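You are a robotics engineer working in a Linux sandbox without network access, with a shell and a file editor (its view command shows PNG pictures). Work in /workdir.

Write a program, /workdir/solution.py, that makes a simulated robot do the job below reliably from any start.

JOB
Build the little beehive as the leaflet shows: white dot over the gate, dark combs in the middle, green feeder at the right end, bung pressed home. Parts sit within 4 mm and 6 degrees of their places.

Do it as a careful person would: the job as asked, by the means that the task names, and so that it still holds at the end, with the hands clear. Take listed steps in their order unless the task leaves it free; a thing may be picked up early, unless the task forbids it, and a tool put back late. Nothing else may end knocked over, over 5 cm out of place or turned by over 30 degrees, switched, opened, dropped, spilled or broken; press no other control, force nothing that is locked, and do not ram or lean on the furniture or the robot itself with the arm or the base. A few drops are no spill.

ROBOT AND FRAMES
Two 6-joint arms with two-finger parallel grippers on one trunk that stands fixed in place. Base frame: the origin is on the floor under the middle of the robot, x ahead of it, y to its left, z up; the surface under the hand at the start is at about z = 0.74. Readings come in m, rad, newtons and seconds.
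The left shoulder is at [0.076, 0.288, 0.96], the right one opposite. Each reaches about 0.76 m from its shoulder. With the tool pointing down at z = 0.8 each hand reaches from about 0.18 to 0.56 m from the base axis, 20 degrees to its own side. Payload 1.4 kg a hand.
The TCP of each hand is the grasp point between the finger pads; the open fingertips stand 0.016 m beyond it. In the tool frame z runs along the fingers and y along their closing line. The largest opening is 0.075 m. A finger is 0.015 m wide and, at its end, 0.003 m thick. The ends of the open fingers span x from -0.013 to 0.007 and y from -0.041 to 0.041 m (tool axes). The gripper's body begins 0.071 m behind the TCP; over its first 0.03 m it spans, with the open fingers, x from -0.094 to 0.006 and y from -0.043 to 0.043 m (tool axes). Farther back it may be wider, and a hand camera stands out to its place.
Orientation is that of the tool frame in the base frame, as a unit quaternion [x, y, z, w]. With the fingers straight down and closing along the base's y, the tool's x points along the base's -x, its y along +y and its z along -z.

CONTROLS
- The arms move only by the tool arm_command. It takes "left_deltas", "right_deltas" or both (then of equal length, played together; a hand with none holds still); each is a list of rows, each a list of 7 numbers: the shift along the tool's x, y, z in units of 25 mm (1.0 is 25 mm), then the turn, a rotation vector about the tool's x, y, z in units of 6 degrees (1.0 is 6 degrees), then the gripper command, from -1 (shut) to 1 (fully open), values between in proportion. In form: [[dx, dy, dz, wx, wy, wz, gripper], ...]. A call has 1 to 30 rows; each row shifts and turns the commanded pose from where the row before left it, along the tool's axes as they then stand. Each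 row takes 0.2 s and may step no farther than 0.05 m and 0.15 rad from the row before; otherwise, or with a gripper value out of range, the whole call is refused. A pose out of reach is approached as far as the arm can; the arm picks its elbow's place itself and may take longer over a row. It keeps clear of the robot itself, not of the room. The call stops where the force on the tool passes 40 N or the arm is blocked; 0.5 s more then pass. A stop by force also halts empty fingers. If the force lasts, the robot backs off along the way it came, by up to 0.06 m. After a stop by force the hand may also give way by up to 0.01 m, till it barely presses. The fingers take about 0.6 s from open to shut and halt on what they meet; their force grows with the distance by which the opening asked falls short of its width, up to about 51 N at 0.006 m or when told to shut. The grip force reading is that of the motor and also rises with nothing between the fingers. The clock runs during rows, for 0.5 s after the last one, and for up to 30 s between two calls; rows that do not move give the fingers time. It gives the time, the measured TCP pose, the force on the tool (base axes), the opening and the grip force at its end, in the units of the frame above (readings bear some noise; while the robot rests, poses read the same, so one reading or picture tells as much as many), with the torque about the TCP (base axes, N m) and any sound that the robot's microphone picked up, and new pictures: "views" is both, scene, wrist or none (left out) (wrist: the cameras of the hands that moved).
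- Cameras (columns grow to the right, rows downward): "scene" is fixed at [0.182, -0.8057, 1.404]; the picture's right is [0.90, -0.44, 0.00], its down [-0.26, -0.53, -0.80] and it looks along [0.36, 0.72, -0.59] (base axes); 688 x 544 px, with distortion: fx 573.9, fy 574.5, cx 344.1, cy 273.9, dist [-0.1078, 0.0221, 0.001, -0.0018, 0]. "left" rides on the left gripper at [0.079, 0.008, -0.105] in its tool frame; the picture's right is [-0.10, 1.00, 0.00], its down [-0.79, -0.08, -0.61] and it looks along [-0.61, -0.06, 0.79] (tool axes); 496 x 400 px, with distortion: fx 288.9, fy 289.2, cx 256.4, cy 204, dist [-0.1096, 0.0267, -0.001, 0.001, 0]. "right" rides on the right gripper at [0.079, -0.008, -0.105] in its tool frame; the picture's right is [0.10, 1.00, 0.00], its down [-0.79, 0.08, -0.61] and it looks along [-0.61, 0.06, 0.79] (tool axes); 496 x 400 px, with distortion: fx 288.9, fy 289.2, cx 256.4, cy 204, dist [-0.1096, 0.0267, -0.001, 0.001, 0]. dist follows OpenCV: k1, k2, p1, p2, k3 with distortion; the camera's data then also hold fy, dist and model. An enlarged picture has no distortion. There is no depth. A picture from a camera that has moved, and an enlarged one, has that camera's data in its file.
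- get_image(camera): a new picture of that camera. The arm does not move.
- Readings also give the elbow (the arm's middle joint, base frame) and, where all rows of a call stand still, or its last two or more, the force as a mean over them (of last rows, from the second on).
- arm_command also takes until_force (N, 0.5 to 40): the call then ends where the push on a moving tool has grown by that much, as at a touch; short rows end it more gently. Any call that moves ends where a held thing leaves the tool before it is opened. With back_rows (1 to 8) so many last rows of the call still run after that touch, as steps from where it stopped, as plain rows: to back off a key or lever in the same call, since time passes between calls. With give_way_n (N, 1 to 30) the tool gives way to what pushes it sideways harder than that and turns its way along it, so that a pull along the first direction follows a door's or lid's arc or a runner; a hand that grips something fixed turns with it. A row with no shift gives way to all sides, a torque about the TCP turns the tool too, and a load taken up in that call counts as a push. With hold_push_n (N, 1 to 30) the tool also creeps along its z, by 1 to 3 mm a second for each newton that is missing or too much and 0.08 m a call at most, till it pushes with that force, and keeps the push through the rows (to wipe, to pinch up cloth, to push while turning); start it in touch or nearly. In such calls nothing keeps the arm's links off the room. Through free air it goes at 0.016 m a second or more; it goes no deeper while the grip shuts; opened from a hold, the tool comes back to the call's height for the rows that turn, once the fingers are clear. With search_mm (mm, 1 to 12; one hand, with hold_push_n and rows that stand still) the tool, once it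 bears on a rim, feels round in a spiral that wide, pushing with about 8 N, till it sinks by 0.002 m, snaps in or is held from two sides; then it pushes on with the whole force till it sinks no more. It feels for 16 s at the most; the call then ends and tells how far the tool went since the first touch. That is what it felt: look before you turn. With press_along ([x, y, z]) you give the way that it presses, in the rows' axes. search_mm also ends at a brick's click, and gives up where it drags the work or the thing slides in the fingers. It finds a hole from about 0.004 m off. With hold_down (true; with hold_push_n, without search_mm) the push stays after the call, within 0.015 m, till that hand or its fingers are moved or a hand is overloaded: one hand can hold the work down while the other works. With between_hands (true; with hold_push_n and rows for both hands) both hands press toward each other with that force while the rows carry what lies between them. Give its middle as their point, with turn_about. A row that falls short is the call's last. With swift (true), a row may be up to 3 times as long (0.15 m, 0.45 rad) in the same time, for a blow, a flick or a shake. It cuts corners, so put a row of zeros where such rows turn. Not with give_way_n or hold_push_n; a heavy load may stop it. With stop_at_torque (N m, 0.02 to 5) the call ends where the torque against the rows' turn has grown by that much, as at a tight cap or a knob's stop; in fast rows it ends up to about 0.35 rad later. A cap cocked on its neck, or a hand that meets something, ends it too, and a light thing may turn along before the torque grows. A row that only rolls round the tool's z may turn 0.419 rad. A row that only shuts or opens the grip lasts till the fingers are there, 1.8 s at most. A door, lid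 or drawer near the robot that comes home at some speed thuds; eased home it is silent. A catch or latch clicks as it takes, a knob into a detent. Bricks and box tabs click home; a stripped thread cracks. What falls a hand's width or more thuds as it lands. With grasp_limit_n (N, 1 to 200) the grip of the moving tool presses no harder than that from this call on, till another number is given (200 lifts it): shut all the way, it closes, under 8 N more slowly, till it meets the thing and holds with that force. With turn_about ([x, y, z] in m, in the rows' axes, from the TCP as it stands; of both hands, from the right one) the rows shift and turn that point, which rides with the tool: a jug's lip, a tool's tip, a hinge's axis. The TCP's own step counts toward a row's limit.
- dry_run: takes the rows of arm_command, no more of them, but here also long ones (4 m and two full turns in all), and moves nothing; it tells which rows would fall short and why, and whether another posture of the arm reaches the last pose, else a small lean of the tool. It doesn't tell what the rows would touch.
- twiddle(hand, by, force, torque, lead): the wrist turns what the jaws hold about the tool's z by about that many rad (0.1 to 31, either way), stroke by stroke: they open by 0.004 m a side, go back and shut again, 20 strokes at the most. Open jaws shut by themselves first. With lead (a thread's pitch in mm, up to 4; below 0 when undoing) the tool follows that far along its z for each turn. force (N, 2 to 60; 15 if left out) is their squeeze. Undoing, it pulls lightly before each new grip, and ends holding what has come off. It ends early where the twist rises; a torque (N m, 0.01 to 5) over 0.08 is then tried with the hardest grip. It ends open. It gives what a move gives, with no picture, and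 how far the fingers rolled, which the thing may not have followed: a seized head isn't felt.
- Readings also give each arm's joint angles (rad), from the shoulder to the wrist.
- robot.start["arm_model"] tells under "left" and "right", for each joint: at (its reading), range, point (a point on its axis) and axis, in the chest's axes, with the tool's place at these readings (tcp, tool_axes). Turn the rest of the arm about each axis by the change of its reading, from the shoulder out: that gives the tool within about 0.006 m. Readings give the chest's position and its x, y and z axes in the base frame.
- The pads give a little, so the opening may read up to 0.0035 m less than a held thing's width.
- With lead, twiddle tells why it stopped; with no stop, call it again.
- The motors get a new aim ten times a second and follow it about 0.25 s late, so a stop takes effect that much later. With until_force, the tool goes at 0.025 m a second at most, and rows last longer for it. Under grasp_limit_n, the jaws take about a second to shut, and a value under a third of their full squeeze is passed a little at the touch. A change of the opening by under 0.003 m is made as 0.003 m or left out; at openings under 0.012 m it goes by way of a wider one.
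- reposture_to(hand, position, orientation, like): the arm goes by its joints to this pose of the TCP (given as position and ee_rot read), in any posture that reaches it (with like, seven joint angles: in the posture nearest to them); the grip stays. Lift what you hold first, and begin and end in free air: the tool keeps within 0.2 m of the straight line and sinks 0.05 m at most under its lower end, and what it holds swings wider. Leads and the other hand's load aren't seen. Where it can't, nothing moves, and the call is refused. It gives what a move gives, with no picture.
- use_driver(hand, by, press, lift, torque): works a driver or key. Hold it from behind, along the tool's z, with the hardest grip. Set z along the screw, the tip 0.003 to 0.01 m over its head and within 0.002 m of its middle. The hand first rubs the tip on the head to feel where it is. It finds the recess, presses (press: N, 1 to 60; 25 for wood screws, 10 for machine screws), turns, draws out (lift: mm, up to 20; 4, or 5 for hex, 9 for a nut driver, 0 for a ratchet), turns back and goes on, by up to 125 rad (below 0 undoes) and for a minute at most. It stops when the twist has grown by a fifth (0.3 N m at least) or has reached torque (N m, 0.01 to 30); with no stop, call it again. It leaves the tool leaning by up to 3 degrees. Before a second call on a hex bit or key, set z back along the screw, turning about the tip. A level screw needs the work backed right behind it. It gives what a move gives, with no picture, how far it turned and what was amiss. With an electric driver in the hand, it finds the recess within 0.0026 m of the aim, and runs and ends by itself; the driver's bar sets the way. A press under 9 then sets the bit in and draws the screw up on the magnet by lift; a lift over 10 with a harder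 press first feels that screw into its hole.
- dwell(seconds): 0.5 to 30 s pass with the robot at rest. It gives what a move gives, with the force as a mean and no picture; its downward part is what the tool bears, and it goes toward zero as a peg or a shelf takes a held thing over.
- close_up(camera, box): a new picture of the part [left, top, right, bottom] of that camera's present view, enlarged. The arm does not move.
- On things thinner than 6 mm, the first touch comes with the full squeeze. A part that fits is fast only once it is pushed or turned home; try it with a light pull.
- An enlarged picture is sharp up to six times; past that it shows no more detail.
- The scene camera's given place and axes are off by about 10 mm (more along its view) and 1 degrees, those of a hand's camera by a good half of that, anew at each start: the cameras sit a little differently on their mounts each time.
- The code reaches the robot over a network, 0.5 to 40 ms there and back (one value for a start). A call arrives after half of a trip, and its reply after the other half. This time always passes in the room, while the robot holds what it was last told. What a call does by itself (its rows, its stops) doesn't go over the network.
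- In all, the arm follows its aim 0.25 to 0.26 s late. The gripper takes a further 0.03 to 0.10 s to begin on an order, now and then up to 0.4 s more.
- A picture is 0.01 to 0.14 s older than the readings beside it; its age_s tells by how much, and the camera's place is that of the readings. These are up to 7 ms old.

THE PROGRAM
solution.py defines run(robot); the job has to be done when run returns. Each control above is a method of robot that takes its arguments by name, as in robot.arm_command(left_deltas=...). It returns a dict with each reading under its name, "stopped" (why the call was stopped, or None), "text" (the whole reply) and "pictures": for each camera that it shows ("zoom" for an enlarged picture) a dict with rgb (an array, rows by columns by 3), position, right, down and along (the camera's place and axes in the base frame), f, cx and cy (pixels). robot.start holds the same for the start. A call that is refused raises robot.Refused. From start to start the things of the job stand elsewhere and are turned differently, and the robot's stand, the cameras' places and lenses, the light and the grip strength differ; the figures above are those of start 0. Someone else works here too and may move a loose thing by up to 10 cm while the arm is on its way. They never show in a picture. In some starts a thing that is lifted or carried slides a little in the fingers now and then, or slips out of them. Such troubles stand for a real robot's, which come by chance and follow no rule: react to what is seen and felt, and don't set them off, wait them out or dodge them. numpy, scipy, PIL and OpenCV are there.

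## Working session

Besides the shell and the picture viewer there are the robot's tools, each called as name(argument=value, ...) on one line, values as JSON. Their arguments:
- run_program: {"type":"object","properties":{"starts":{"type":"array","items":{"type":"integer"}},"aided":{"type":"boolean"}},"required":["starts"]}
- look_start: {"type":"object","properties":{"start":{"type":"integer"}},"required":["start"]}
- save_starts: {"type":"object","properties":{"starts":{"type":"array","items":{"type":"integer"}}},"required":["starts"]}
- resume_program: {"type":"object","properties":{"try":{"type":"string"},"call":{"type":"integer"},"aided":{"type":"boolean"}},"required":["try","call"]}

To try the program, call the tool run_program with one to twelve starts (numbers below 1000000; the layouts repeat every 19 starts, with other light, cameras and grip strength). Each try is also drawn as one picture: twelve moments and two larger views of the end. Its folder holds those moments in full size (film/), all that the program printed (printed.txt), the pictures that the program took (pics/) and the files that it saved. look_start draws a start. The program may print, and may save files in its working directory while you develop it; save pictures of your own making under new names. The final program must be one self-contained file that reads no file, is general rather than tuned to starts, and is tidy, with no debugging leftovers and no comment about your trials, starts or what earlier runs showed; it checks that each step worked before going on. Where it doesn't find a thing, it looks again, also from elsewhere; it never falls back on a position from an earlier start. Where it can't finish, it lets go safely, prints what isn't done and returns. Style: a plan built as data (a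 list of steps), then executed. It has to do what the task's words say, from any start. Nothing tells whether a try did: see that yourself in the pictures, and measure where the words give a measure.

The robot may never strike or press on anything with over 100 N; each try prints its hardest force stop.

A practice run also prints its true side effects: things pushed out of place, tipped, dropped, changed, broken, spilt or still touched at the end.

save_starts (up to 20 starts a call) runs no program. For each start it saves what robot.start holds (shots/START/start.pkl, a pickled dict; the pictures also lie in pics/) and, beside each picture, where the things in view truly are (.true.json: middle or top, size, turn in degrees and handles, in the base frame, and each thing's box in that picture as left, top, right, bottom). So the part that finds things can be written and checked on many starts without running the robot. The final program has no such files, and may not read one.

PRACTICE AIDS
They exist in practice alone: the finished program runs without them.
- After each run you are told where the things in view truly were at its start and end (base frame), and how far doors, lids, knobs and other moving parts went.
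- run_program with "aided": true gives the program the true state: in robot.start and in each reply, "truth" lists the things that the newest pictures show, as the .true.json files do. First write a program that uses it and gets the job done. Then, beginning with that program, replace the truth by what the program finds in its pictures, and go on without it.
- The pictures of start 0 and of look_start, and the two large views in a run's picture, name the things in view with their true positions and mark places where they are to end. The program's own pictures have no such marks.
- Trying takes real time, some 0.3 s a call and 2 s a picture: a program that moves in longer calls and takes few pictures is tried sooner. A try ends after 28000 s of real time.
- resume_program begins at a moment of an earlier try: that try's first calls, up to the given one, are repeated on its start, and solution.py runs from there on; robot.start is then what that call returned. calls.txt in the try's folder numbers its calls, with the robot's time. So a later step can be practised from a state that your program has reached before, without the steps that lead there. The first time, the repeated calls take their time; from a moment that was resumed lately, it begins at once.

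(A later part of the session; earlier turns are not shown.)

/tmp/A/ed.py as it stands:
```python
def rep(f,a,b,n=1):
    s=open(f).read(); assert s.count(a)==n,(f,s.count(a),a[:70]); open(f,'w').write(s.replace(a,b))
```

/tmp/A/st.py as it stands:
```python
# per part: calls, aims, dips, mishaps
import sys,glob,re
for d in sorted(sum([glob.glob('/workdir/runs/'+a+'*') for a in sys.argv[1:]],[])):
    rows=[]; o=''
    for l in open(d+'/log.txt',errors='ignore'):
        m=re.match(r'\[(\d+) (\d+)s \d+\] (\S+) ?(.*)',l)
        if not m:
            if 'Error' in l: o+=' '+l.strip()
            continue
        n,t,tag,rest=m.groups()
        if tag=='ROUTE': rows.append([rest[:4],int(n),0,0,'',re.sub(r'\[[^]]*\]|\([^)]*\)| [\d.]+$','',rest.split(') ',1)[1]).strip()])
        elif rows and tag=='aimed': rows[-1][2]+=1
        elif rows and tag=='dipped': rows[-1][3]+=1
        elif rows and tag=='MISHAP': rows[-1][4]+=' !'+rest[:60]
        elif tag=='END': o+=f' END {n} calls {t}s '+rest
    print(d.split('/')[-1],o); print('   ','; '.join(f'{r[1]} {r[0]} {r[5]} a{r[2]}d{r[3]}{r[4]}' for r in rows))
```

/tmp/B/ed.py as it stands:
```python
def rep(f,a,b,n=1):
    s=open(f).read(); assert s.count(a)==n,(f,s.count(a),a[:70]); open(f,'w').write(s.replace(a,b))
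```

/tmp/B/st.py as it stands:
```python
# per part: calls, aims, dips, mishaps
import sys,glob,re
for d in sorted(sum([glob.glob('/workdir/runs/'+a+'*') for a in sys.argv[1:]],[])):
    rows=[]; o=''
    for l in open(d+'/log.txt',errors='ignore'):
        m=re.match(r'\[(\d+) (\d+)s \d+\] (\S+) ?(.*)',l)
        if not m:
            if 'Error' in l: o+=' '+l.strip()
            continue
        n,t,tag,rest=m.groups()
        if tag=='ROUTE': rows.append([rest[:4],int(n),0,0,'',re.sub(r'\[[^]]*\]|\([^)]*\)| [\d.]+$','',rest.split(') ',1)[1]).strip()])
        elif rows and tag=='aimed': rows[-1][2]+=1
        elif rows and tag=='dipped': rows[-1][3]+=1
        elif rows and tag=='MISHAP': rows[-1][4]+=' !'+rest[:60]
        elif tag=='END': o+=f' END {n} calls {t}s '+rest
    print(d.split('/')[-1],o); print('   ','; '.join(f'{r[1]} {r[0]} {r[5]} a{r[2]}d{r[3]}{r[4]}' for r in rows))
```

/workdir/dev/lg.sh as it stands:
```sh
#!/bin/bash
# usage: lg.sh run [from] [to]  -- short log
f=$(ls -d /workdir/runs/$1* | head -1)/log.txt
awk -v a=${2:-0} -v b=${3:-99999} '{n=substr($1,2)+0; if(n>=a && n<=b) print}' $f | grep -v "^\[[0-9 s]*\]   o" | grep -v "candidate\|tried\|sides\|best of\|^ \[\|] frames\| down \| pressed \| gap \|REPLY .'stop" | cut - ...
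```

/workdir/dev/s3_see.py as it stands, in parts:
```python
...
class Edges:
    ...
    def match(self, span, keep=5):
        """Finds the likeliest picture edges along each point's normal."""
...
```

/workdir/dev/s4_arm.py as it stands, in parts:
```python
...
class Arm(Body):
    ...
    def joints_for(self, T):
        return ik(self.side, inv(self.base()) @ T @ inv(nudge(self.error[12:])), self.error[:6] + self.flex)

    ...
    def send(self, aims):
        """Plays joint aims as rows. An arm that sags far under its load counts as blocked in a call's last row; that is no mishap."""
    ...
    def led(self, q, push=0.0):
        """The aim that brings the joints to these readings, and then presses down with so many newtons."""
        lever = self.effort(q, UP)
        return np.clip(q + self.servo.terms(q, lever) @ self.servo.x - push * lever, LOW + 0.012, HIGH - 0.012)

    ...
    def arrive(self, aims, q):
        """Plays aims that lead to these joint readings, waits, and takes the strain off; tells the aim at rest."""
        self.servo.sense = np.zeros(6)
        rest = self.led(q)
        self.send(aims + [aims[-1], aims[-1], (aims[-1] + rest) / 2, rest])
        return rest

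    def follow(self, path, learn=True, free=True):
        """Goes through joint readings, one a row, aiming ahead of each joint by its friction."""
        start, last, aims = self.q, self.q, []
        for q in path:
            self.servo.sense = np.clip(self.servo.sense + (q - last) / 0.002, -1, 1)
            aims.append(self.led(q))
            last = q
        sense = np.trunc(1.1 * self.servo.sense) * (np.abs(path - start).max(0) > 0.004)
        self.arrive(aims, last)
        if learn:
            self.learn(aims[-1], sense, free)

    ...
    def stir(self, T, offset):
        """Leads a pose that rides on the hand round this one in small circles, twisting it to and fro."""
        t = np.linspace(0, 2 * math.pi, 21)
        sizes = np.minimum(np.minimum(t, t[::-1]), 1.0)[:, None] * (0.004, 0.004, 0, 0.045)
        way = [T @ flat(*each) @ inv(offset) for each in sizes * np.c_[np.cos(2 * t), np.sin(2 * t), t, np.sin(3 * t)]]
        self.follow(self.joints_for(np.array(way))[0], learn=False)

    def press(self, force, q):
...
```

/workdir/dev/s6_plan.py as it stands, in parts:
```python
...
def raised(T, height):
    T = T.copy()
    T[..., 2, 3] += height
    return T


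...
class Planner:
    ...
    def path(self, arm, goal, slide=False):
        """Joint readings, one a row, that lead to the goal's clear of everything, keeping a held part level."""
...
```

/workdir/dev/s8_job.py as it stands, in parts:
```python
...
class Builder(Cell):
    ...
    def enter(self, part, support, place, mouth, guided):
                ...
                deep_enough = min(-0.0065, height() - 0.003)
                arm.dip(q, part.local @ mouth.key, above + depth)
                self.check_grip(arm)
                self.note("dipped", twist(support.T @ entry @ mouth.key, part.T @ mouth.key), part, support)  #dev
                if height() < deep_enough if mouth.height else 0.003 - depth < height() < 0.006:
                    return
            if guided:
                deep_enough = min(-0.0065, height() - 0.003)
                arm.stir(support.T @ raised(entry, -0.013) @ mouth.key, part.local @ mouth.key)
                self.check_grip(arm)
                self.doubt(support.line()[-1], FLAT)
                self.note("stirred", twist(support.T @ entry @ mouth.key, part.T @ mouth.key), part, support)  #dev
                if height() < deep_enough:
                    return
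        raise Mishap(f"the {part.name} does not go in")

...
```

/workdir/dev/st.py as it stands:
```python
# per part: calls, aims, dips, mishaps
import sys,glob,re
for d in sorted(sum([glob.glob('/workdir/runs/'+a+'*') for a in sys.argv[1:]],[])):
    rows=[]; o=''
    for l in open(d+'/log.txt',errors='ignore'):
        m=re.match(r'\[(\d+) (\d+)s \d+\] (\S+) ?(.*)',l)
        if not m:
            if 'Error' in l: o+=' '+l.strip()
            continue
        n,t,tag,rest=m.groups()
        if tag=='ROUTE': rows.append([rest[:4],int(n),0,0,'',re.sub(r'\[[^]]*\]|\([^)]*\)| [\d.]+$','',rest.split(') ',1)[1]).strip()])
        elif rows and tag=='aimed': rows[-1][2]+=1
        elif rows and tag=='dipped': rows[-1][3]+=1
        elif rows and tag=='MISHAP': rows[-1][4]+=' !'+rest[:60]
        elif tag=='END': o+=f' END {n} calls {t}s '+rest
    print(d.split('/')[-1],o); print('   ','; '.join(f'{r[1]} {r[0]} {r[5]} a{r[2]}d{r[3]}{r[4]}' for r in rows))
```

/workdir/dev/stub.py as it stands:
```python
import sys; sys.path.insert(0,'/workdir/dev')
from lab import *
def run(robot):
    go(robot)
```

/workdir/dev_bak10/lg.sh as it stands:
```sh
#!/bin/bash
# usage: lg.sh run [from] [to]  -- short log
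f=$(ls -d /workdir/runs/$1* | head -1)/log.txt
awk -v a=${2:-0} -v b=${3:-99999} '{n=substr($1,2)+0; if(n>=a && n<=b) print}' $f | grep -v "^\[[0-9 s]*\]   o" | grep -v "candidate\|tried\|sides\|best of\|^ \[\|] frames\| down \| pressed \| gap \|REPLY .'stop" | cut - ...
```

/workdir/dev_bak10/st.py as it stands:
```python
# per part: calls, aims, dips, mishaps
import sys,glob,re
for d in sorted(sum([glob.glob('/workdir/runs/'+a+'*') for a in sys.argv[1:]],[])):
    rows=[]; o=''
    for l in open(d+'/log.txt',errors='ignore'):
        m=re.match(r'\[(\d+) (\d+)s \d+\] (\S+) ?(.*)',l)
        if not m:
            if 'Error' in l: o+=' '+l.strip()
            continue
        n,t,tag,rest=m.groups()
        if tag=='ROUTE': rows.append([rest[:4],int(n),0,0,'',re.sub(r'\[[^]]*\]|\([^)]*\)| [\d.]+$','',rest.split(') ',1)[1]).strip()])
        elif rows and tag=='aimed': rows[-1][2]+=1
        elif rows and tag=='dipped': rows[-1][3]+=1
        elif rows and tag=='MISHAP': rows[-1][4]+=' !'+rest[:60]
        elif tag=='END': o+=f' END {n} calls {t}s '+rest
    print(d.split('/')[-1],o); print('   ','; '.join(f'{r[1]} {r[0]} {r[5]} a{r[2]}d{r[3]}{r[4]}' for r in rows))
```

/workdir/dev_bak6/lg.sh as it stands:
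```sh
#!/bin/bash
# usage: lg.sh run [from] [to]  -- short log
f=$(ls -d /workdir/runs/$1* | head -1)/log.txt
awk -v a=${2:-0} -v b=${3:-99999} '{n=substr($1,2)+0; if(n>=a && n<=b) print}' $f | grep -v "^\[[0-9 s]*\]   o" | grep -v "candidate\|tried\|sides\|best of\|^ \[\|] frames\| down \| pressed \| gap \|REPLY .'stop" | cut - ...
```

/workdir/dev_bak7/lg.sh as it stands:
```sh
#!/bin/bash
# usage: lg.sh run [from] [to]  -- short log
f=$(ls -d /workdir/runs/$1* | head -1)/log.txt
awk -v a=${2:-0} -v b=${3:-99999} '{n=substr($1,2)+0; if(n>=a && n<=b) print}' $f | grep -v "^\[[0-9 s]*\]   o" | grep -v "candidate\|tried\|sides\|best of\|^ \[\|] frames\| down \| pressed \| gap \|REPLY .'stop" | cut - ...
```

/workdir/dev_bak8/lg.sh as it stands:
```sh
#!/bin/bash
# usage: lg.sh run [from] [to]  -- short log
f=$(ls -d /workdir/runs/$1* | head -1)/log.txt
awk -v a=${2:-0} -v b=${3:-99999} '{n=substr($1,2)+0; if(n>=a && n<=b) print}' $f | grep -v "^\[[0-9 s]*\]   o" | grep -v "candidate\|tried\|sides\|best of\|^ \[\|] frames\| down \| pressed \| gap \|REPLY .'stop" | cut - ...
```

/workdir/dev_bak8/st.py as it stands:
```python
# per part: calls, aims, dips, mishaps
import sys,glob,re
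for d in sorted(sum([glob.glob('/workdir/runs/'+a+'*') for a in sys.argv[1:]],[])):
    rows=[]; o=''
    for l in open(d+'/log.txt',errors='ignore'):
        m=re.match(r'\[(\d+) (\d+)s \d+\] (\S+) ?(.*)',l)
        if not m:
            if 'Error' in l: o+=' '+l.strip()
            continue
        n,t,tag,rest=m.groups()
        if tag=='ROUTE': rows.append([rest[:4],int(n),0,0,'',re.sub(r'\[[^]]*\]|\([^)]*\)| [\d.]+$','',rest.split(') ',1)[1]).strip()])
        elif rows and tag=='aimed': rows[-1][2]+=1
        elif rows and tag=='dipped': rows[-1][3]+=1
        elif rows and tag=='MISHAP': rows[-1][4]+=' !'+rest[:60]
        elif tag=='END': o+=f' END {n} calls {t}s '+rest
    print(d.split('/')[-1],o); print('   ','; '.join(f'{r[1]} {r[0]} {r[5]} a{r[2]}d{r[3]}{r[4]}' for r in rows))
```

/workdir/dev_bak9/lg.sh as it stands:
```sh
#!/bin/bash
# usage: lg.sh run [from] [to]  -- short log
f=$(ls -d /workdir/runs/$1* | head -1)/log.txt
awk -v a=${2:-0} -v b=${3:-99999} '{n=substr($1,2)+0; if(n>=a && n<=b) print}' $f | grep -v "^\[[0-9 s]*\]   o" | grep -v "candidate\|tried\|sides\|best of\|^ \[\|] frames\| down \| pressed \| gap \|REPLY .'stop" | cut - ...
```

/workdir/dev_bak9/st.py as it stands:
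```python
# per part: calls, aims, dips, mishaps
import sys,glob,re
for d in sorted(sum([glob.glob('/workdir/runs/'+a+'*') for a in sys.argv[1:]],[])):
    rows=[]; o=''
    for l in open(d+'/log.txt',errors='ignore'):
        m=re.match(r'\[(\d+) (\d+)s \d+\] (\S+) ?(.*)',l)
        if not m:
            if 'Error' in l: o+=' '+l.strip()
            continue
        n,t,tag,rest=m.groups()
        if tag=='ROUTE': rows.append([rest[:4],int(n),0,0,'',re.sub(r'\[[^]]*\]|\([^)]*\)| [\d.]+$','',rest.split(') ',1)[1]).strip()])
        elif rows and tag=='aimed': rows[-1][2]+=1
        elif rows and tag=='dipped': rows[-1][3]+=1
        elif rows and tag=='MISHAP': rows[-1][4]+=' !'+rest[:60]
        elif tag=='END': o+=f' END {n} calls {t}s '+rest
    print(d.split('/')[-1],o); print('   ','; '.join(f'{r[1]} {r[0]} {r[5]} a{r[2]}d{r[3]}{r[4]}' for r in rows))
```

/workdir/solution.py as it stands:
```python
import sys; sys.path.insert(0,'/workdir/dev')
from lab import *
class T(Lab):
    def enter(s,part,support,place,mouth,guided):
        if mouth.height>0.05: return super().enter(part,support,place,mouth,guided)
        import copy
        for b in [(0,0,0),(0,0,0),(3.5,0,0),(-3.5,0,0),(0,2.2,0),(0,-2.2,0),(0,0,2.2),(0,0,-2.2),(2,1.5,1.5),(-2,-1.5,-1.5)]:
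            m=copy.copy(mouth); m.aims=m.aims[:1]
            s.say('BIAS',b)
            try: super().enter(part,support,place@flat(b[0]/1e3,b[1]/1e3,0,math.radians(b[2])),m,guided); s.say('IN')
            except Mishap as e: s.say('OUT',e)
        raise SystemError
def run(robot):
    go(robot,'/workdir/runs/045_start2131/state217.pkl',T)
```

```bash
cd /workdir/runs; cat > /tmp/b7.py <<'E'
import glob,re,numpy as np,math
rows=[]
vec=lambda s:np.array([float(x) for x in s.split()])
for f in sorted(glob.glob('03[2-9]*/log.txt')+glob.glob('04[0-6]*/log.txt')+glob.glob('04[89]*/log.txt')+glob.glob('05*/log.txt')):
    boxyaw=None; cur=None
    for l in open(f,errors='ignore'):
        m=re.match(r'\[(\d+) (\d+)s \d+\] (\S+) ?(.*)',l)
        if not m: continue
        tag,rest=m[3],m[4]
        if tag=='ROUTE':
            g=re.findall(r'>\((-?\d+),(-?\d+),(-?\d+),(-?\d+)\)',rest); h=re.findall(r'([lr])(\d\d)s?\[',rest); cur=None
            if not g: continue
            x,y,z,yaw=map(int,g[-1])
            if rest.startswith('box') and z>750: boxyaw=yaw
            if rest[:3] in('com','fou','fee') and h and boxyaw is not None and z>760:
                d=np.array([x-76,y-(288 if h[-1][0]=='l' else -288)]); a=math.radians(yaw); out=np.sign(d@[-math.sin(a),math.cos(a)])
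                cur=dict(out=out,flip=np.sign(math.cos(math.radians(yaw-boxyaw))),mouth=0,lean=int(h[-1][1]),name=rest[:3],n=0)
        elif cur and tag=='aimed' and 'err [' in rest:
            v=re.findall(r'\[([^]]*)\]',rest); cur['aim']=vec(v[1]); cur['aerr']=vec(v[2])*[cur['flip'],cur['flip'],1]; cur['k']=0
        elif cur and tag=='dipped' and 'aim' in cur and 'err [' in rest:
            v=re.findall(r'\[([^]]*)\]',rest); d=vec(v[0]); e=vec(v[1])*[cur['flip'],cur['flip'],1]
            if cur['mouth']==1:
                o=cur['out']
                if cur['k']==0: rows.append([cur['n'],cur['lean'],o*cur['aim'][1],o*cur['aerr'][1],cur['aim'][2],o*d[1],o*e[1],d[2],d[2],cur['aim'][0],cur['aim'][5],cur['aerr'][0]]); cur['n']+=1
                else: rows[-1][8]=d[2]
            cur['k']+=1
            if d[2]<-6.5: cur['mouth']+=1; cur['n']=0
R=np.array(rows); np.set_printoptions(precision=2,suppress=True,linewidth=180)
F=R[R[:,0]==0]; print(len(R),len(F),'first dip in',(F[:,7]<-6.5).mean(),'second',(F[:,8]<-6.5).mean())
print('mean hover out, err out, z',F[:,2:5].mean(0),F[:,2:5].std(0))
y=F[:,2]-F[:,4]*0.19
for name,v in(('belief arc',y),('true arc',y-F[:,3])):
    print(name)
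    for a,b in zip([-9,-1,-.5,0,.5,1],[-1,-.5,0,.5,1,9]):
        k=(v>=a)&(v<b); print(' ',a,b,k.sum(),'1st %.2f 2nd %.2f rim %.2f'%((F[k,7]<-6.5).mean(),(F[k,8]<-6.5).mean(),(F[k,8]>-3).mean()))
print(F[F[:,8]>-6.5][:,1:])
E
python3 /tmp/b7.py 2>/dev/null
```

```text
222 189 first dip in 0.6031746031746031 second 0.8994708994708994
mean hover out, err out, z [1.02 0.29 7.3 ] [0.35 0.74 1.43]
belief arc
  -9 -1 5 1st 0.20 2nd 1.00 rim 0.00
  -1 -0.5 60 1st 0.60 2nd 0.93 rim 0.02
  -0.5 0 97 1st 0.65 2nd 0.89 rim 0.02
  0 0.5 27 1st 0.52 2nd 0.85 rim 0.07
  0.5 1 0 1st nan 2nd nan rim nan
  1 9 0 1st nan 2nd nan rim nan
true arc
  -9 -1 61 1st 0.51 2nd 0.92 rim 0.00
  -1 -0.5 53 1st 0.66 2nd 0.89 rim 0.02
  -0.5 0 41 1st 0.76 2nd 0.93 rim 0.00
  0 0.5 22 1st 0.55 2nd 0.95 rim 0.05
  0.5 1 6 1st 0.67 2nd 1.00 rim 0.00
  1 9 6 1st 0.17 2nd 0.33 rim 0.50
[[54.   0.6 -0.3  7.3 -1.  -0.5 -6.1 -6.1  0.2 -0.1  0.2]
 [54.   1.3 -0.6  7.9  2.6 -0.3  1.   0.5 -0.2 -0.  -1.3]
 [70.   0.9 -1.8  8.7  1.6 -1.2  5.7  2.9  0.9 -0.6 -0.1]
 [35.   1.   0.9  5.4  0.4  0.9 -2.2 -4.3  1.   0.3 -0.8]
 [54.   1.2  0.1  6.4  1.7  0.3 -3.4 -3.9 -0.1 -0.6  0.3]
 [54.   0.6 -0.   5.8  1.   0.1 -3.2 -4.4 -0.3 -0.  -0.2]
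 [35.   1.5 -1.6  7.5  1.5 -1.9 -1.2 -1.7 -1.5  0.2 -0.2]
 [35.   0.6  1.3  6.2 -0.9  0.5 -6.1 -6.1  0.2  0.2  0.2]
 [54.   1.2  0.6  7.7 -1.1 -0.3 -6.4 -6.4  0.8 -0.1  0.6]
 [54.   1.5  1.4  8.6 -0.7  1.5 -2.  -4.4 -0.9  0.3 -0. ]
 [54.   1.4  0.3  8.8  2.3  0.1 -2.3 -2.8 -1.6 -0.  -0.8]
 [62.   1.1  0.6  8.   1.3  0.2 -3.3 -3.9 -0.3 -0.1  2.2]
 [62.   0.9 -1.3  4.3  0.4 -1.2 -3.4 -4.7  0.1 -0.1  2.2]
 [35.   1.5 -1.1  7.3  1.  -2.1  0.2 -0.7  1.6  0.3 -0.2]
 [62.   1.   0.7  5.4  0.1  0.4 -0.4 -5.3  0.8  0.1  1.2]
 [45.   1.4  0.4  8.5  0.6  0.2 -2.1 -3.8 -1.   0.2  2.5]
 [70.   1.   0.3  6.3 -0.6 -0.4 -4.2 -4.7  0.6 -0.  -0.3]]
```

```bash
cd /workdir/dev; cat > /tmp/e3.py <<'E'
from ed import rep
rep('s4_arm.py','''    def follow(self, path, learn=True, free=True):
        """Goes through joint readings, one a row, aiming ahead of each joint by its friction."""
        start, last, aims = self.q, self.q, []
        for q in path:
            self.servo.sense = np.clip(self.servo.sense + (q - last) / 0.002, -1, 1)
            aims.append(self.led(q))
            last = q
        sense = np.trunc(1.1 * self.servo.sense) * (np.abs(path - start).max(0) > 0.004)
        self.arrive(aims, last)
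''','''    def ahead_of(self, path, push=0.0):
        """The aims for a path of joint readings, ahead of each joint by its friction."""
        aims = []
        for q, last in zip(path, [self.q, *path]):
            self.servo.sense = np.clip(self.servo.sense + (q - last) / 0.002, -1, 1)
            aims.append(self.led(q, push))
        return aims

    def follow(self, path, learn=True, free=True):
        """Goes through joint readings, one a row."""
        aims = self.ahead_of(path)
        sense = np.trunc(1.1 * self.servo.sense) * (np.abs(path - self.q).max(0) > 0.004)
        self.arrive(aims, path[-1])
''')
rep('s4_arm.py','''        """Leads a pose that rides on the hand round this one in small circles, twisting it to and fro."""''','''        """Presses down lightly while a pose that rides on the hand circles round this one and twists to and fro."""''')
rep('s4_arm.py','''        self.follow(self.joints_for(np.array(way))[0], learn=False)
''','''        aims = self.ahead_of(self.joints_for(np.array(way))[0], 2.2)
        self.send(aims + [aims[-1]] * 2)
''')
rep('s8_job.py','''support.T @ raised(entry, -0.013) @ mouth.key''','''support.T @ raised(entry, -0.002) @ mouth.key''')
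E
PYTHONPATH=.:$PYTHONPATH python3 /tmp/e3.py; sed -i 's/for b in .*/for b in [(0,0,0),(0,-1,0),(0,-2.2,0),(0,2.2,0),(0,3,0),(-3.5,0,0),(4,0,0),(0,0,-2.2),(-2,-1.5,-1.5)]:/' ../solution.py
```

```text
(no output)
```

resume_program(try="045_start2131", call=217, aided=true)

```text
start 2131: the program ran to its end; ended at 655 s after 106 calls; force stops 0; side effects: hv new2 is still touched; picture: runs/048_start2131/film.png
truly, at the start (base frame, m): hive floor middle [0.652, 0.007, 0.758], turned -95.0 degrees; entrance gate middle [0.479, 0.104, 0.765], turned -86.0 degrees; hive box middle [0.699, 0.39, 0.795], turned 89.0 degrees; foundation frame middle [0.451, -0.131, 0.797], turned -90.0 degrees; foundation frame middle [0.45, -0.254, 0.797], turned -90.0 degrees; comb frame middle [0.45, -0.172, 0.797], turned -90.0 degrees; comb frame middle [0.449, -0.336, 0.797], turned -90.0 degrees; foundation frame middle [0.449, -0.295, 0.797], turned -90.0 degrees; frame feeder middle [0.45, -0.213, 0.797], turned -90.0 degrees; crown board middle [0.505, 0.386, 0.752], turned -103.0 degrees; hive roof middle [0.819, -0.305, 0.785], turned -2.0 degrees; cork bung middle [0.402, -0.002, 0.755], turned -118.0 degrees; gate block middle [0.479, 0.104, 0.748], turned -86.0 degrees; frame rack middle [0.45, -0.233, 0.789], turned -90.0 degrees
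truly, at the end (base frame, m): hive floor middle [0.606, -0.033, 0.758], turned 127.0 degrees; hive box middle [0.593, -0.044, 0.813], turned 127.0 degrees; foundation frame middle [0.451, -0.131, 0.797], turned -90.0 degrees; foundation frame middle [0.45, -0.254, 0.797], turned -90.0 degrees; comb frame middle [0.583, -0.03, 0.817], turned -53.0 degrees; comb frame middle [0.604, -0.057, 0.817], turned -53.0 degrees; foundation frame middle [0.647, -0.114, 0.831], turned -55.0 degrees; frame feeder middle [0.45, -0.213, 0.797], turned -90.0 degrees; crown board middle [0.505, 0.386, 0.752], turned -103.0 degrees; hive roof middle [0.819, -0.305, 0.785], turned -2.0 degrees; frame rack middle [0.45, -0.233, 0.789], turned -90.0 degrees; gate block middle [0.478, 0.104, 0.748], turned -86.0 degrees; leaflet middle [0.926, 0.072, 0.873], turned -80.0 degrees
```

```bash
cd /workdir/dev; ./lg.sh 048 | cut -c1-120 | grep -v "^ \|aimed\|IN$\|OUT"
```

```text
[224 482s 16] at grasp [-2.  -0.3 -1.8 -0.3  0.6  0.2]
[236 503s 41] dipped [ 0.9  2.2 -8.1  1.2 -0.7  0. ] | err [ 0.3  0.6 -1.3] t1
[236 503s 41] BIAS (0, 0, 0)
[243 514s 52] dipped [-3.  -0.9 -1.4  0.8 -0.8 -0.1] | err [ 1.5  1.1 -2.1] t0
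[244 515s 54] dipped [-3.2 -4.7 -2.9  0.3 -0.8  0.2] | err [ 1.5  0.5 -2.6] t1
[245 520s 64] stirred [ -1.    0.8 -13.8   1.1  -0.3   0.1] | err [-0.2  1.7 -0.5] t1
[245 520s 64] BIAS (0, -1, 0)
[255 535s 83] dipped [-0.9 -0.2 -0.1  0.4 -0.3  0. ] | err [ 0.4  0.1 -1.9] t1
[256 536s 85] dipped [  0.3   1.3 -10.6   1.3  -0.8   0.1] | err [ 0.8  0.6 -1.4] t1
[256 536s 85] BIAS (0, -2.2, 0)
[262 544s 96] dipped [-0.2 -2.1 -2.3 -0.  -0.6  0.3] | err [ 2.5 -0.3 -2.1] t1
[263 546s 97] dipped [-0.6 -1.9 -2.8 -0.  -0.7  0.2] | err [ 1.2  0.5 -2.6] t1
[264 551s 103] stirred [-0.6 -1.6 -1.4 -0.1 -0.3 -0.3] | err [-0.4  0.5 -1.2] t1
[264 551s 103] BIAS (0, 2.2, 0)
[271 560s 115] dipped [ 0.7 -0.4 -1.9  0.7 -0.6  0.2] | err [ 2.  -0.4 -1.8] t1
[272 561s 116] dipped [ 0.5 -0.4 -2.5  0.7 -0.6  0.2] | err [ 1.9 -0.4 -2.4] t1
[273 567s 122] stirred [-1.6  1.3 -0.6  0.2  0.2 -0.2] | err [ 0.8 -0.2 -1.4] t2
[273 567s 122] BIAS (0, 3, 0)
[281 578s 133] dipped [-0.7 -0.2 -1.3  0.3 -0.3 -0.1] | err [ 2.1 -0.7 -1.2] t2
[282 579s 135] dipped [-1.1 -0.3 -1.9  0.3 -0.4 -0.1] | err [ 1.7 -0.7 -1.8] t2
[283 584s 141] stirred [-2.5 -0.1  0.2  0.   0.2 -0.4] | err [-0.3  0.6 -0.7] t2
[283 584s 141] BIAS (-3.5, 0, 0)
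[289 592s 149] dipped [-0.6 -1.7 -1.2  0.1  0.2 -0. ] | err [ 2.  -0.6 -1.1] t2
[290 593s 151] dipped [-0.6 -1.8 -1.8  0.1  0.2 -0. ] | err [ 2.  -0.6 -1.7] t2
[291 598s 157] stirred [ 3.5  0.5 -8.2  0.7 -0.4  0.2] | err [ 1.1 -0.1 -0.1] t2
[291 598s 157] BIAS (4, 0, 0)
[299 610s 168] dipped [ 0.6  0.5 -0.7  0.3 -0.3  0.1] | err [ 1.9 -0.1 -1.7] t2
[300 611s 169] dipped [-0.7 -1.6 -2.4  0.1 -0.1  0.1] | err [ 2.3  0.1 -2.4] t2
[301 616s 175] stirred [-4.   3.3 -9.4  1.2  0.2 -0.5] | err [ 0.8  1.6 -0.3] t2
[301 616s 175] BIAS (0, 0, -2.2)
[313 634s 191] dipped [-1.3 -0.5 -0.2  1.3 -0.4  0.1] | err [ 1.1  0.4 -1.2] t2
[314 636s 192] dipped [-1.3 -1.2 -1.3  1.3 -0.5  0.1] | err [ 1.8  0.5 -2.3] t2
[315 641s 198] stirred [-3.1 -0.8 -0.2  0.1  0.4 -0.6] | err [-0.6  0.2 -0.2] t2
[315 641s 198] BIAS (-2, -1.5, -1.5)
[321 648s 206] dipped [ 0.3 -1.3 -1.5  0.4 -0.1  0.1] | err [ 2.3 -0.2 -1.5] t2
[322 650s 208] dipped [ 0.3 -2.8 -2.3  0.2 -0.1  0.2] | err [ 3.4 -0.2 -2.4] t2
[323 655s 215] stirred [-0.1  0.5 -0.8  0.2 -0.3  0.2] | err [ 1.4  0.7 -0.8] t1
[323 655s 215] Traceback (most recent call last):
SystemError

[323 655s 215] robot calls took 203
```

```bash
cd /workdir/dev; sed -i 's/\* (0.004, 0.004, 0, 0.045)/* (0.0055, 0.0055, 0, 0.045)/' s4_arm.py; cp stub.py ../solution.py; python3 -c "import lab"
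```

```text
(no output)
```

run_program(starts=[2137,2138,2139,2140,2141,2142,2143,2144], aided=true)

```text
start 2137: the program ran to its end; ended at 844 s after 430 calls; force stops 0; side effects: none; picture: runs/049_start2137/film.png
truly, at the start (base frame, m): hive floor middle [0.539, 0.099, 0.758], turned -85.0 degrees; entrance gate middle [0.378, 0.164, 0.765], turned -89.0 degrees; hive box middle [0.641, 0.508, 0.795], turned -140.0 degrees; foundation frame middle [0.374, -0.1, 0.797], turned -86.0 degrees; foundation frame middle [0.383, -0.223, 0.797], turned -86.0 degrees; comb frame middle [0.377, -0.141, 0.797], turned -86.0 degrees; comb frame middle [0.388, -0.304, 0.797], turned -86.0 degrees; foundation frame middle [0.386, -0.263, 0.797], turned -86.0 degrees; frame feeder middle [0.38, -0.182, 0.797], turned -86.0 degrees; crown board middle [0.362, 0.378, 0.752], turned -88.0 degrees; hive roof middle [0.652, -0.267, 0.785], turned 7.0 degrees; cork bung middle [0.365, 0.043, 0.755], turned -30.0 degrees; frame rack middle [0.381, -0.202, 0.789], turned -86.0 degrees; gate block middle [0.378, 0.164, 0.748], turned -89.0 degrees
truly, at the end (base frame, m): hive floor middle [0.534, 0.017, 0.758], turned 155.0 degrees; hive box middle [0.527, 0.0, 0.813], turned 155.0 degrees; crown board middle [0.528, -0.001, 0.88], turned 155.0 degrees; hive roof middle [0.527, 0.0, 0.901], turned -26.0 degrees; cork bung middle [0.528, -0.001, 0.893], turned -39.0 degrees; gate block middle [0.38, 0.164, 0.748], turned -90.0 degrees
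The beehive is built.

start 2138: the program ran to its end; ended at 960 s after 488 calls; force stops 0; side effects: none; picture: runs/049_start2138/film.png
truly, at the start (base frame, m): hive floor middle [0.558, 0.176, 0.758], turned -94.0 degrees; entrance gate middle [0.341, 0.191, 0.765], turned -104.0 degrees; hive box middle [0.605, 0.484, 0.795], turned -88.0 degrees; foundation frame middle [0.377, -0.035, 0.797], turned -96.0 degrees; foundation frame middle [0.365, -0.158, 0.797], turned -96.0 degrees; comb frame middle [0.373, -0.076, 0.797], turned -96.0 degrees; comb frame middle [0.358, -0.239, 0.797], turned -96.0 degrees; foundation frame middle [0.362, -0.198, 0.797], turned -96.0 degrees; frame feeder middle [0.369, -0.117, 0.797], turned -96.0 degrees; crown board middle [0.375, 0.568, 0.752], turned -96.0 degrees; hive roof middle [0.591, -0.151, 0.785], turned -99.0 degrees; cork bung middle [0.394, 0.049, 0.755], turned 107.0 degrees; gate block middle [0.341, 0.191, 0.748], turned -104.0 degrees; frame rack middle [0.367, -0.137, 0.789], turned -96.0 degrees
truly, at the end (base frame, m): hive floor middle [0.528, 0.177, 0.758], turned -122.0 degrees; hive box middle [0.543, 0.168, 0.813], turned -122.0 degrees; hive roof middle [0.544, 0.167, 0.901], turned -122.0 degrees; gate block middle [0.342, 0.191, 0.748], turned -104.0 degrees; frame rack middle [0.368, -0.136, 0.789], turned -96.0 degrees
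The beehive is built.

start 2139: the program ran to its end; ended at 861 s after 447 calls; force stops 0; side effects: none; picture: runs/049_start2139/film.png
truly, at the start (base frame, m): hive floor middle [0.55, 0.019, 0.758], turned -89.0 degrees; entrance gate middle [0.382, -0.042, 0.765], turned -91.0 degrees; hive box middle [0.599, 0.364, 0.795], turned 15.0 degrees; foundation frame middle [0.377, -0.199, 0.797], turned -92.0 degrees; foundation frame middle [0.373, -0.322, 0.797], turned -92.0 degrees; comb frame middle [0.375, -0.24, 0.797], turned -92.0 degrees; comb frame middle [0.37, -0.404, 0.797], turned -92.0 degrees; foundation frame middle [0.371, -0.363, 0.797], turned -92.0 degrees; frame feeder middle [0.374, -0.281, 0.797], turned -92.0 degrees; crown board middle [0.363, 0.295, 0.752], turned -94.0 degrees; hive roof middle [0.607, -0.288, 0.785], turned -78.0 degrees; cork bung middle [0.297, -0.013, 0.755], turned 93.0 degrees; frame rack middle [0.373, -0.302, 0.789], turned -92.0 degrees; gate block middle [0.382, -0.042, 0.748], turned -91.0 degrees
truly, at the end (base frame, m): hive floor middle [0.52, 0.016, 0.758], turned -88.0 degrees; entrance gate middle [0.452, 0.014, 0.778], turned -87.0 degrees; hive box middle [0.536, 0.018, 0.813], turned -88.0 degrees; crown board middle [0.537, 0.018, 0.88], turned -87.0 degrees; hive roof middle [0.537, 0.018, 0.901], turned 93.0 degrees; cork bung middle [0.537, 0.018, 0.893], turned 104.0 degrees; frame rack middle [0.376, -0.302, 0.789], turned -92.0 degrees
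The beehive is built.

start 2140: the program ran to its end; ended at 1039 s after 529 calls; force stops 0; side effects: none; picture: runs/049_start2140/film.png
truly, at the start (base frame, m): hive floor middle [0.657, 0.002, 0.758], turned 87.0 degrees; entrance gate middle [0.478, -0.002, 0.765], turned -72.0 degrees; hive box middle [0.688, 0.391, 0.795], turned -110.0 degrees; foundation frame middle [0.484, -0.221, 0.797], turned -92.0 degrees; foundation frame middle [0.48, -0.344, 0.797], turned -92.0 degrees; comb frame middle [0.482, -0.262, 0.797], turned -92.0 degrees; comb frame middle [0.477, -0.426, 0.797], turned -92.0 degrees; foundation frame middle [0.478, -0.385, 0.797], turned -92.0 degrees; frame feeder middle [0.481, -0.303, 0.797], turned -92.0 degrees; crown board middle [0.473, 0.335, 0.752], turned -84.0 degrees; hive roof middle [0.737, -0.389, 0.785], turned -57.0 degrees; cork bung middle [0.424, -0.147, 0.755], turned 13.0 degrees; frame rack middle [0.48, -0.324, 0.789], turned -92.0 degrees; gate block middle [0.478, -0.002, 0.748], turned -72.0 degrees
truly, at the end (base frame, m): hive floor middle [0.601, 0.062, 0.758], turned 123.0 degrees; entrance gate middle [0.659, 0.097, 0.778], turned -57.0 degrees; hive box middle [0.587, 0.052, 0.813], turned 122.0 degrees; hive roof middle [0.587, 0.051, 0.901], turned 122.0 degrees; frame rack middle [0.482, -0.324, 0.789], turned -92.0 degrees
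The beehive is built.

start 2141: the program ran to its end; ended at 997 s after 506 calls; force stops 0; side effects: none; picture: runs/049_start2141/film.png
truly, at the start (base frame, m): hive floor middle [0.6, -0.007, 0.758], turned -16.0 degrees; entrance gate middle [0.392, 0.012, 0.765], turned -62.0 degrees; hive box middle [0.714, 0.358, 0.795], turned -103.0 degrees; foundation frame middle [0.434, -0.235, 0.797], turned -94.0 degrees; foundation frame middle [0.424, -0.358, 0.797], turned -94.0 degrees; comb frame middle [0.431, -0.276, 0.797], turned -94.0 degrees; comb frame middle [0.418, -0.44, 0.797], turned -94.0 degrees; foundation frame middle [0.421, -0.399, 0.797], turned -94.0 degrees; frame feeder middle [0.427, -0.317, 0.797], turned -94.0 degrees; crown board middle [0.46, 0.356, 0.752], turned -122.0 degrees; hive roof middle [0.711, -0.42, 0.785], turned -124.0 degrees; cork bung middle [0.372, -0.096, 0.755], turned -130.0 degrees; gate block middle [0.392, 0.012, 0.748], turned -62.0 degrees; frame rack middle [0.426, -0.338, 0.789], turned -94.0 degrees
truly, at the end (base frame, m): hive floor middle [0.538, -0.068, 0.758], turned -105.0 degrees; entrance gate middle [0.472, -0.05, 0.778], turned -106.0 degrees; hive box middle [0.554, -0.071, 0.813], turned -105.0 degrees; hive roof middle [0.554, -0.072, 0.901], turned -104.0 degrees; frame rack middle [0.428, -0.338, 0.789], turned -94.0 degrees
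The beehive is built.

start 2142: the program ran to its end; ended at 858 s after 435 calls; force stops 0; side effects: none; picture: runs/049_start2142/film.png
truly, at the start (base frame, m): hive floor middle [0.547, 0.054, 0.758], turned -86.0 degrees; entrance gate middle [0.374, 0.077, 0.765], turned -97.0 degrees; hive box middle [0.611, 0.351, 0.795], turned -92.0 degrees; foundation frame middle [0.371, -0.185, 0.797], turned -86.0 degrees; foundation frame middle [0.379, -0.308, 0.797], turned -86.0 degrees; comb frame middle [0.374, -0.226, 0.797], turned -86.0 degrees; comb frame middle [0.385, -0.39, 0.797], turned -86.0 degrees; foundation frame middle [0.382, -0.349, 0.797], turned -86.0 degrees; frame feeder middle [0.376, -0.267, 0.797], turned -86.0 degrees; crown board middle [0.41, 0.417, 0.752], turned 81.0 degrees; hive roof middle [0.57, -0.274, 0.785], turned -89.0 degrees; cork bung middle [0.299, 0.032, 0.755], turned -84.0 degrees; gate block middle [0.374, 0.077, 0.748], turned -97.0 degrees; frame rack middle [0.378, -0.287, 0.789], turned -86.0 degrees
truly, at the end (base frame, m): hive floor middle [0.515, 0.037, 0.758], turned -90.0 degrees; entrance gate middle [0.448, 0.037, 0.778], turned -90.0 degrees; hive box middle [0.531, 0.037, 0.813], turned -90.0 degrees; crown board middle [0.531, 0.038, 0.88], turned 90.0 degrees; hive roof middle [0.533, 0.039, 0.901], turned 90.0 degrees; cork bung middle [0.531, 0.038, 0.893], turned -1.0 degrees; gate block middle [0.372, 0.077, 0.748], turned -97.0 degrees
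The beehive is built.

start 2143: the program ran to its end; ended at 1185 s after 542 calls; force stops 0; side effects: none; picture: runs/049_start2143/film.png
truly, at the start (base frame, m): hive floor middle [0.601, 0.065, 0.758], turned 167.0 degrees; entrance gate middle [0.364, 0.097, 0.765], turned -73.0 degrees; hive box middle [0.658, 0.346, 0.795], turned -84.0 degrees; foundation frame middle [0.475, -0.2, 0.797], turned -95.0 degrees; foundation frame middle [0.464, -0.322, 0.797], turned -95.0 degrees; comb frame middle [0.471, -0.241, 0.797], turned -95.0 degrees; comb frame middle [0.457, -0.404, 0.797], turned -95.0 degrees; foundation frame middle [0.46, -0.363, 0.797], turned -95.0 degrees; frame feeder middle [0.467, -0.282, 0.797], turned -95.0 degrees; crown board middle [0.465, 0.406, 0.752], turned -89.0 degrees; hive roof middle [0.665, -0.239, 0.785], turned -86.0 degrees; cork bung middle [0.465, -0.111, 0.755], turned -37.0 degrees; gate block middle [0.364, 0.097, 0.748], turned -73.0 degrees; frame rack middle [0.466, -0.302, 0.789], turned -95.0 degrees
truly, at the end (base frame, m): hive floor middle [0.513, 0.062, 0.758], turned -91.0 degrees; entrance gate middle [0.446, 0.062, 0.778], turned -91.0 degrees; hive box middle [0.53, 0.062, 0.813], turned -91.0 degrees; hive roof middle [0.529, 0.062, 0.901], turned -90.0 degrees; frame rack middle [0.468, -0.301, 0.789], turned -95.0 degrees
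The beehive is built.

start 2144: the program ran to its end; ended at 2106 s after 885 calls; force stops 0; side effects: none; picture: runs/049_start2144/film.png
truly, at the start (base frame, m): hive floor middle [0.697, 0.105, 0.758], turned -96.0 degrees; entrance gate middle [0.533, 0.147, 0.765], turned -95.0 degrees; hive box middle [0.723, 0.486, 0.795], turned 74.0 degrees; foundation frame middle [0.534, -0.143, 0.797], turned -98.0 degrees; foundation frame middle [0.517, -0.265, 0.797], turned -98.0 degrees; comb frame middle [0.528, -0.184, 0.797], turned -98.0 degrees; comb frame middle [0.506, -0.346, 0.797], turned -98.0 degrees; foundation frame middle [0.512, -0.306, 0.797], turned -98.0 degrees; frame feeder middle [0.523, -0.225, 0.797], turned -98.0 degrees; crown board middle [0.512, 0.395, 0.752], turned -91.0 degrees; hive roof middle [0.749, -0.342, 0.785], turned -84.0 degrees; cork bung middle [0.5, 0.026, 0.755], turned 134.0 degrees; gate block middle [0.533, 0.147, 0.748], turned -95.0 degrees; frame rack middle [0.52, -0.245, 0.789], turned -98.0 degrees
truly, at the end (base frame, m): hive floor middle [0.646, 0.019, 0.758], turned -111.0 degrees; entrance gate middle [0.584, 0.042, 0.778], turned -111.0 degrees; hive box middle [0.662, 0.013, 0.813], turned -111.0 degrees; crown board middle [0.662, 0.013, 0.88], turned -111.0 degrees; hive roof middle [0.663, 0.012, 0.901], turned 69.0 degrees; cork bung middle [0.662, 0.013, 0.893], turned 80.0 degrees; frame rack middle [0.521, -0.246, 0.789], turned -98.0 degrees; gate block middle [0.532, 0.147, 0.748], turned -95.0 degrees
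The beehive is built.
```

```bash
cd /workdir/dev; python3 st.py 049
```

```text
049_start2137  END 430 calls 844s []
    30 floo l12> a0d0; 56 gate l25> a1d2; 91 box  l35> a1d1; 118 comb r45> a2d3; 154 comb r35> a2d2; 187 foun r54> a2d2; 217 foun r54> a2d2; 249 foun r35> a2d3; 278 feed r35> a2d4; 315 crow l35> a1d1; 343 bung l45> a1d1; 383 roof r62> a3d2
049_start2138  END 488 calls 960s []
    28 floo l12s> a0d0; 51 gate l12> a1d2; 81 box  l35> a1d1; 111 comb l70> a2d3; 145 comb l25> a2d2; 176 foun l62> a2d3; 208 foun l45> a2d3; 243 foun l25> a2d3; 277 feed l35> a2d3; 320 crow l25> a1d1; 345 bung l54> a1d2; 392 roof r62> a3d2; 448 roof r62> a3d3
049_start2139  END 447 calls 861s []
    36 floo l12s> a0d0; 60 gate l12> a1d1; 87 box  l35> a1d1; 116 comb r45> a2d2; 151 comb r45> a2d3; 185 foun r54> a2d2; 219 foun r54> a2d3; 252 foun r35> a2d3; 285 feed r35> a2d3; 321 crow l35> a2d1; 354 bung l35> a1d1; 393 roof r62~15> a3d2
049_start2140  END 529 calls 1039s []
    30 floo l35s> a0d0; 54 gate l54> a2d4; 92 box  l54> a2d3; 127 comb r54> a2d3; 166 comb r54> a2d4; 200 foun r54> a2d3; 237 foun r54> a2d4; 277 foun r54> a2d2; 308 feed r54> a2d2; 340 crow l45> a1d1; 372 bung l45> a2d2; 415 roof r70=l54> a3d2; 488 roof l54> a3d3
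049_start2141  END 506 calls 997s []
    28 floo r45> a0d0 !something has been moved; 36 floo r35> a0d0; 59 gate r12> a2d4; 99 box  l62> a1d1; 131 comb r45> a2d3; 168 comb r35> a2d3; 200 foun r62> a2d2; 234 foun r54> a3d2; 271 foun r35> a2d2; 302 feed r25> a2d2; 335 crow l45> a1d1; 363 bung r35> a1d2; 412 roof r70~-15> a4d2; 469 roof r54> a3d2
049_start2142  END 435 calls 858s []
    31 floo l12s> a0d0; 52 gate l12> a1d1; 78 box  l12> a1d2; 109 comb r54> a2d4; 148 comb r45> a2d2; 182 foun r62> a2d2; 218 foun r54> a2d3; 249 foun r35> a2d4; 283 feed r35> a2d2; 323 crow l35> a1d1; 354 bung l35> a1d1; 394 roof r62~15> a2d2
049_start2143  END 542 calls 1185s []
    30 floo l35s> a0d0 !something has been moved; 43 floo l25s> a0d0 !something has been moved; 54 floo l35s> a0d0; 76 gate l12> a1d1; 103 box  l45> a1d1; 132 comb r54> a2d2; 166 comb r54> a2d2; 196 foun r62> a2d3; 229 foun r62> a2d4; 262 foun r45> a2d2; 298 feed r35> a2d2; 331 crow l25> a1d1; 371 crow l35> a1d1; 401 bung l35> a1d1; 447 roof r70~-28> a3d2; 501 roof r70> a3d3
049_start2144  END 885 calls 2106s []
    31 floo l35s> a0d0; 54 gate l12>r54> a0d0; 76 gate r54> a0d0 !something has been moved; 102 gate r54> a1d2; 133 floo l45s> a0d0 !the fingers did not get to the floor; 150 floo l45s> a0d0 !the fingers did not get to the floor; 164 floo l35s> a0d0 !the fingers did not get to the floor; 178 floo l35s> a0d0 !the fingers did not get to the floor; 192 floo l54s> a0d0; 213 box  l62>l62> a0d0; 235 box  l62> a1d1; 267 comb r45=l54> a2d2; 321 comb l62> a2d3; 355 foun r45=l54> a2d2; 411 foun r45=l54> a3d3; 469 foun l62> a2d3; 503 feed r62> a2d3; 541 crow l54> a1d1; 571 bung l62> a1d2 !stopped in row 14 (left hand): the arm was blocked (hand on ; 610 roof r70~50> a0d0 !the fingers missed the roof; 644 roof r70~50> a0d0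 !the fingers missed the roof; 677 roof r70~28> a0d0 !the fingers did not get to the roof; 711 roof r70~28> a0d0 !the fingers did not get to the roof; 741 roof r70~50> a0d0 !the fingers missed the roof; 771 roof r70~28> a0d0 !the fingers did not get to the roof; 801 roof r70~50> a0d0 !stopped in row 3 (right hand): the held thing left the tool; !the roof is not where it was; 843 roof r70> a3d2
```

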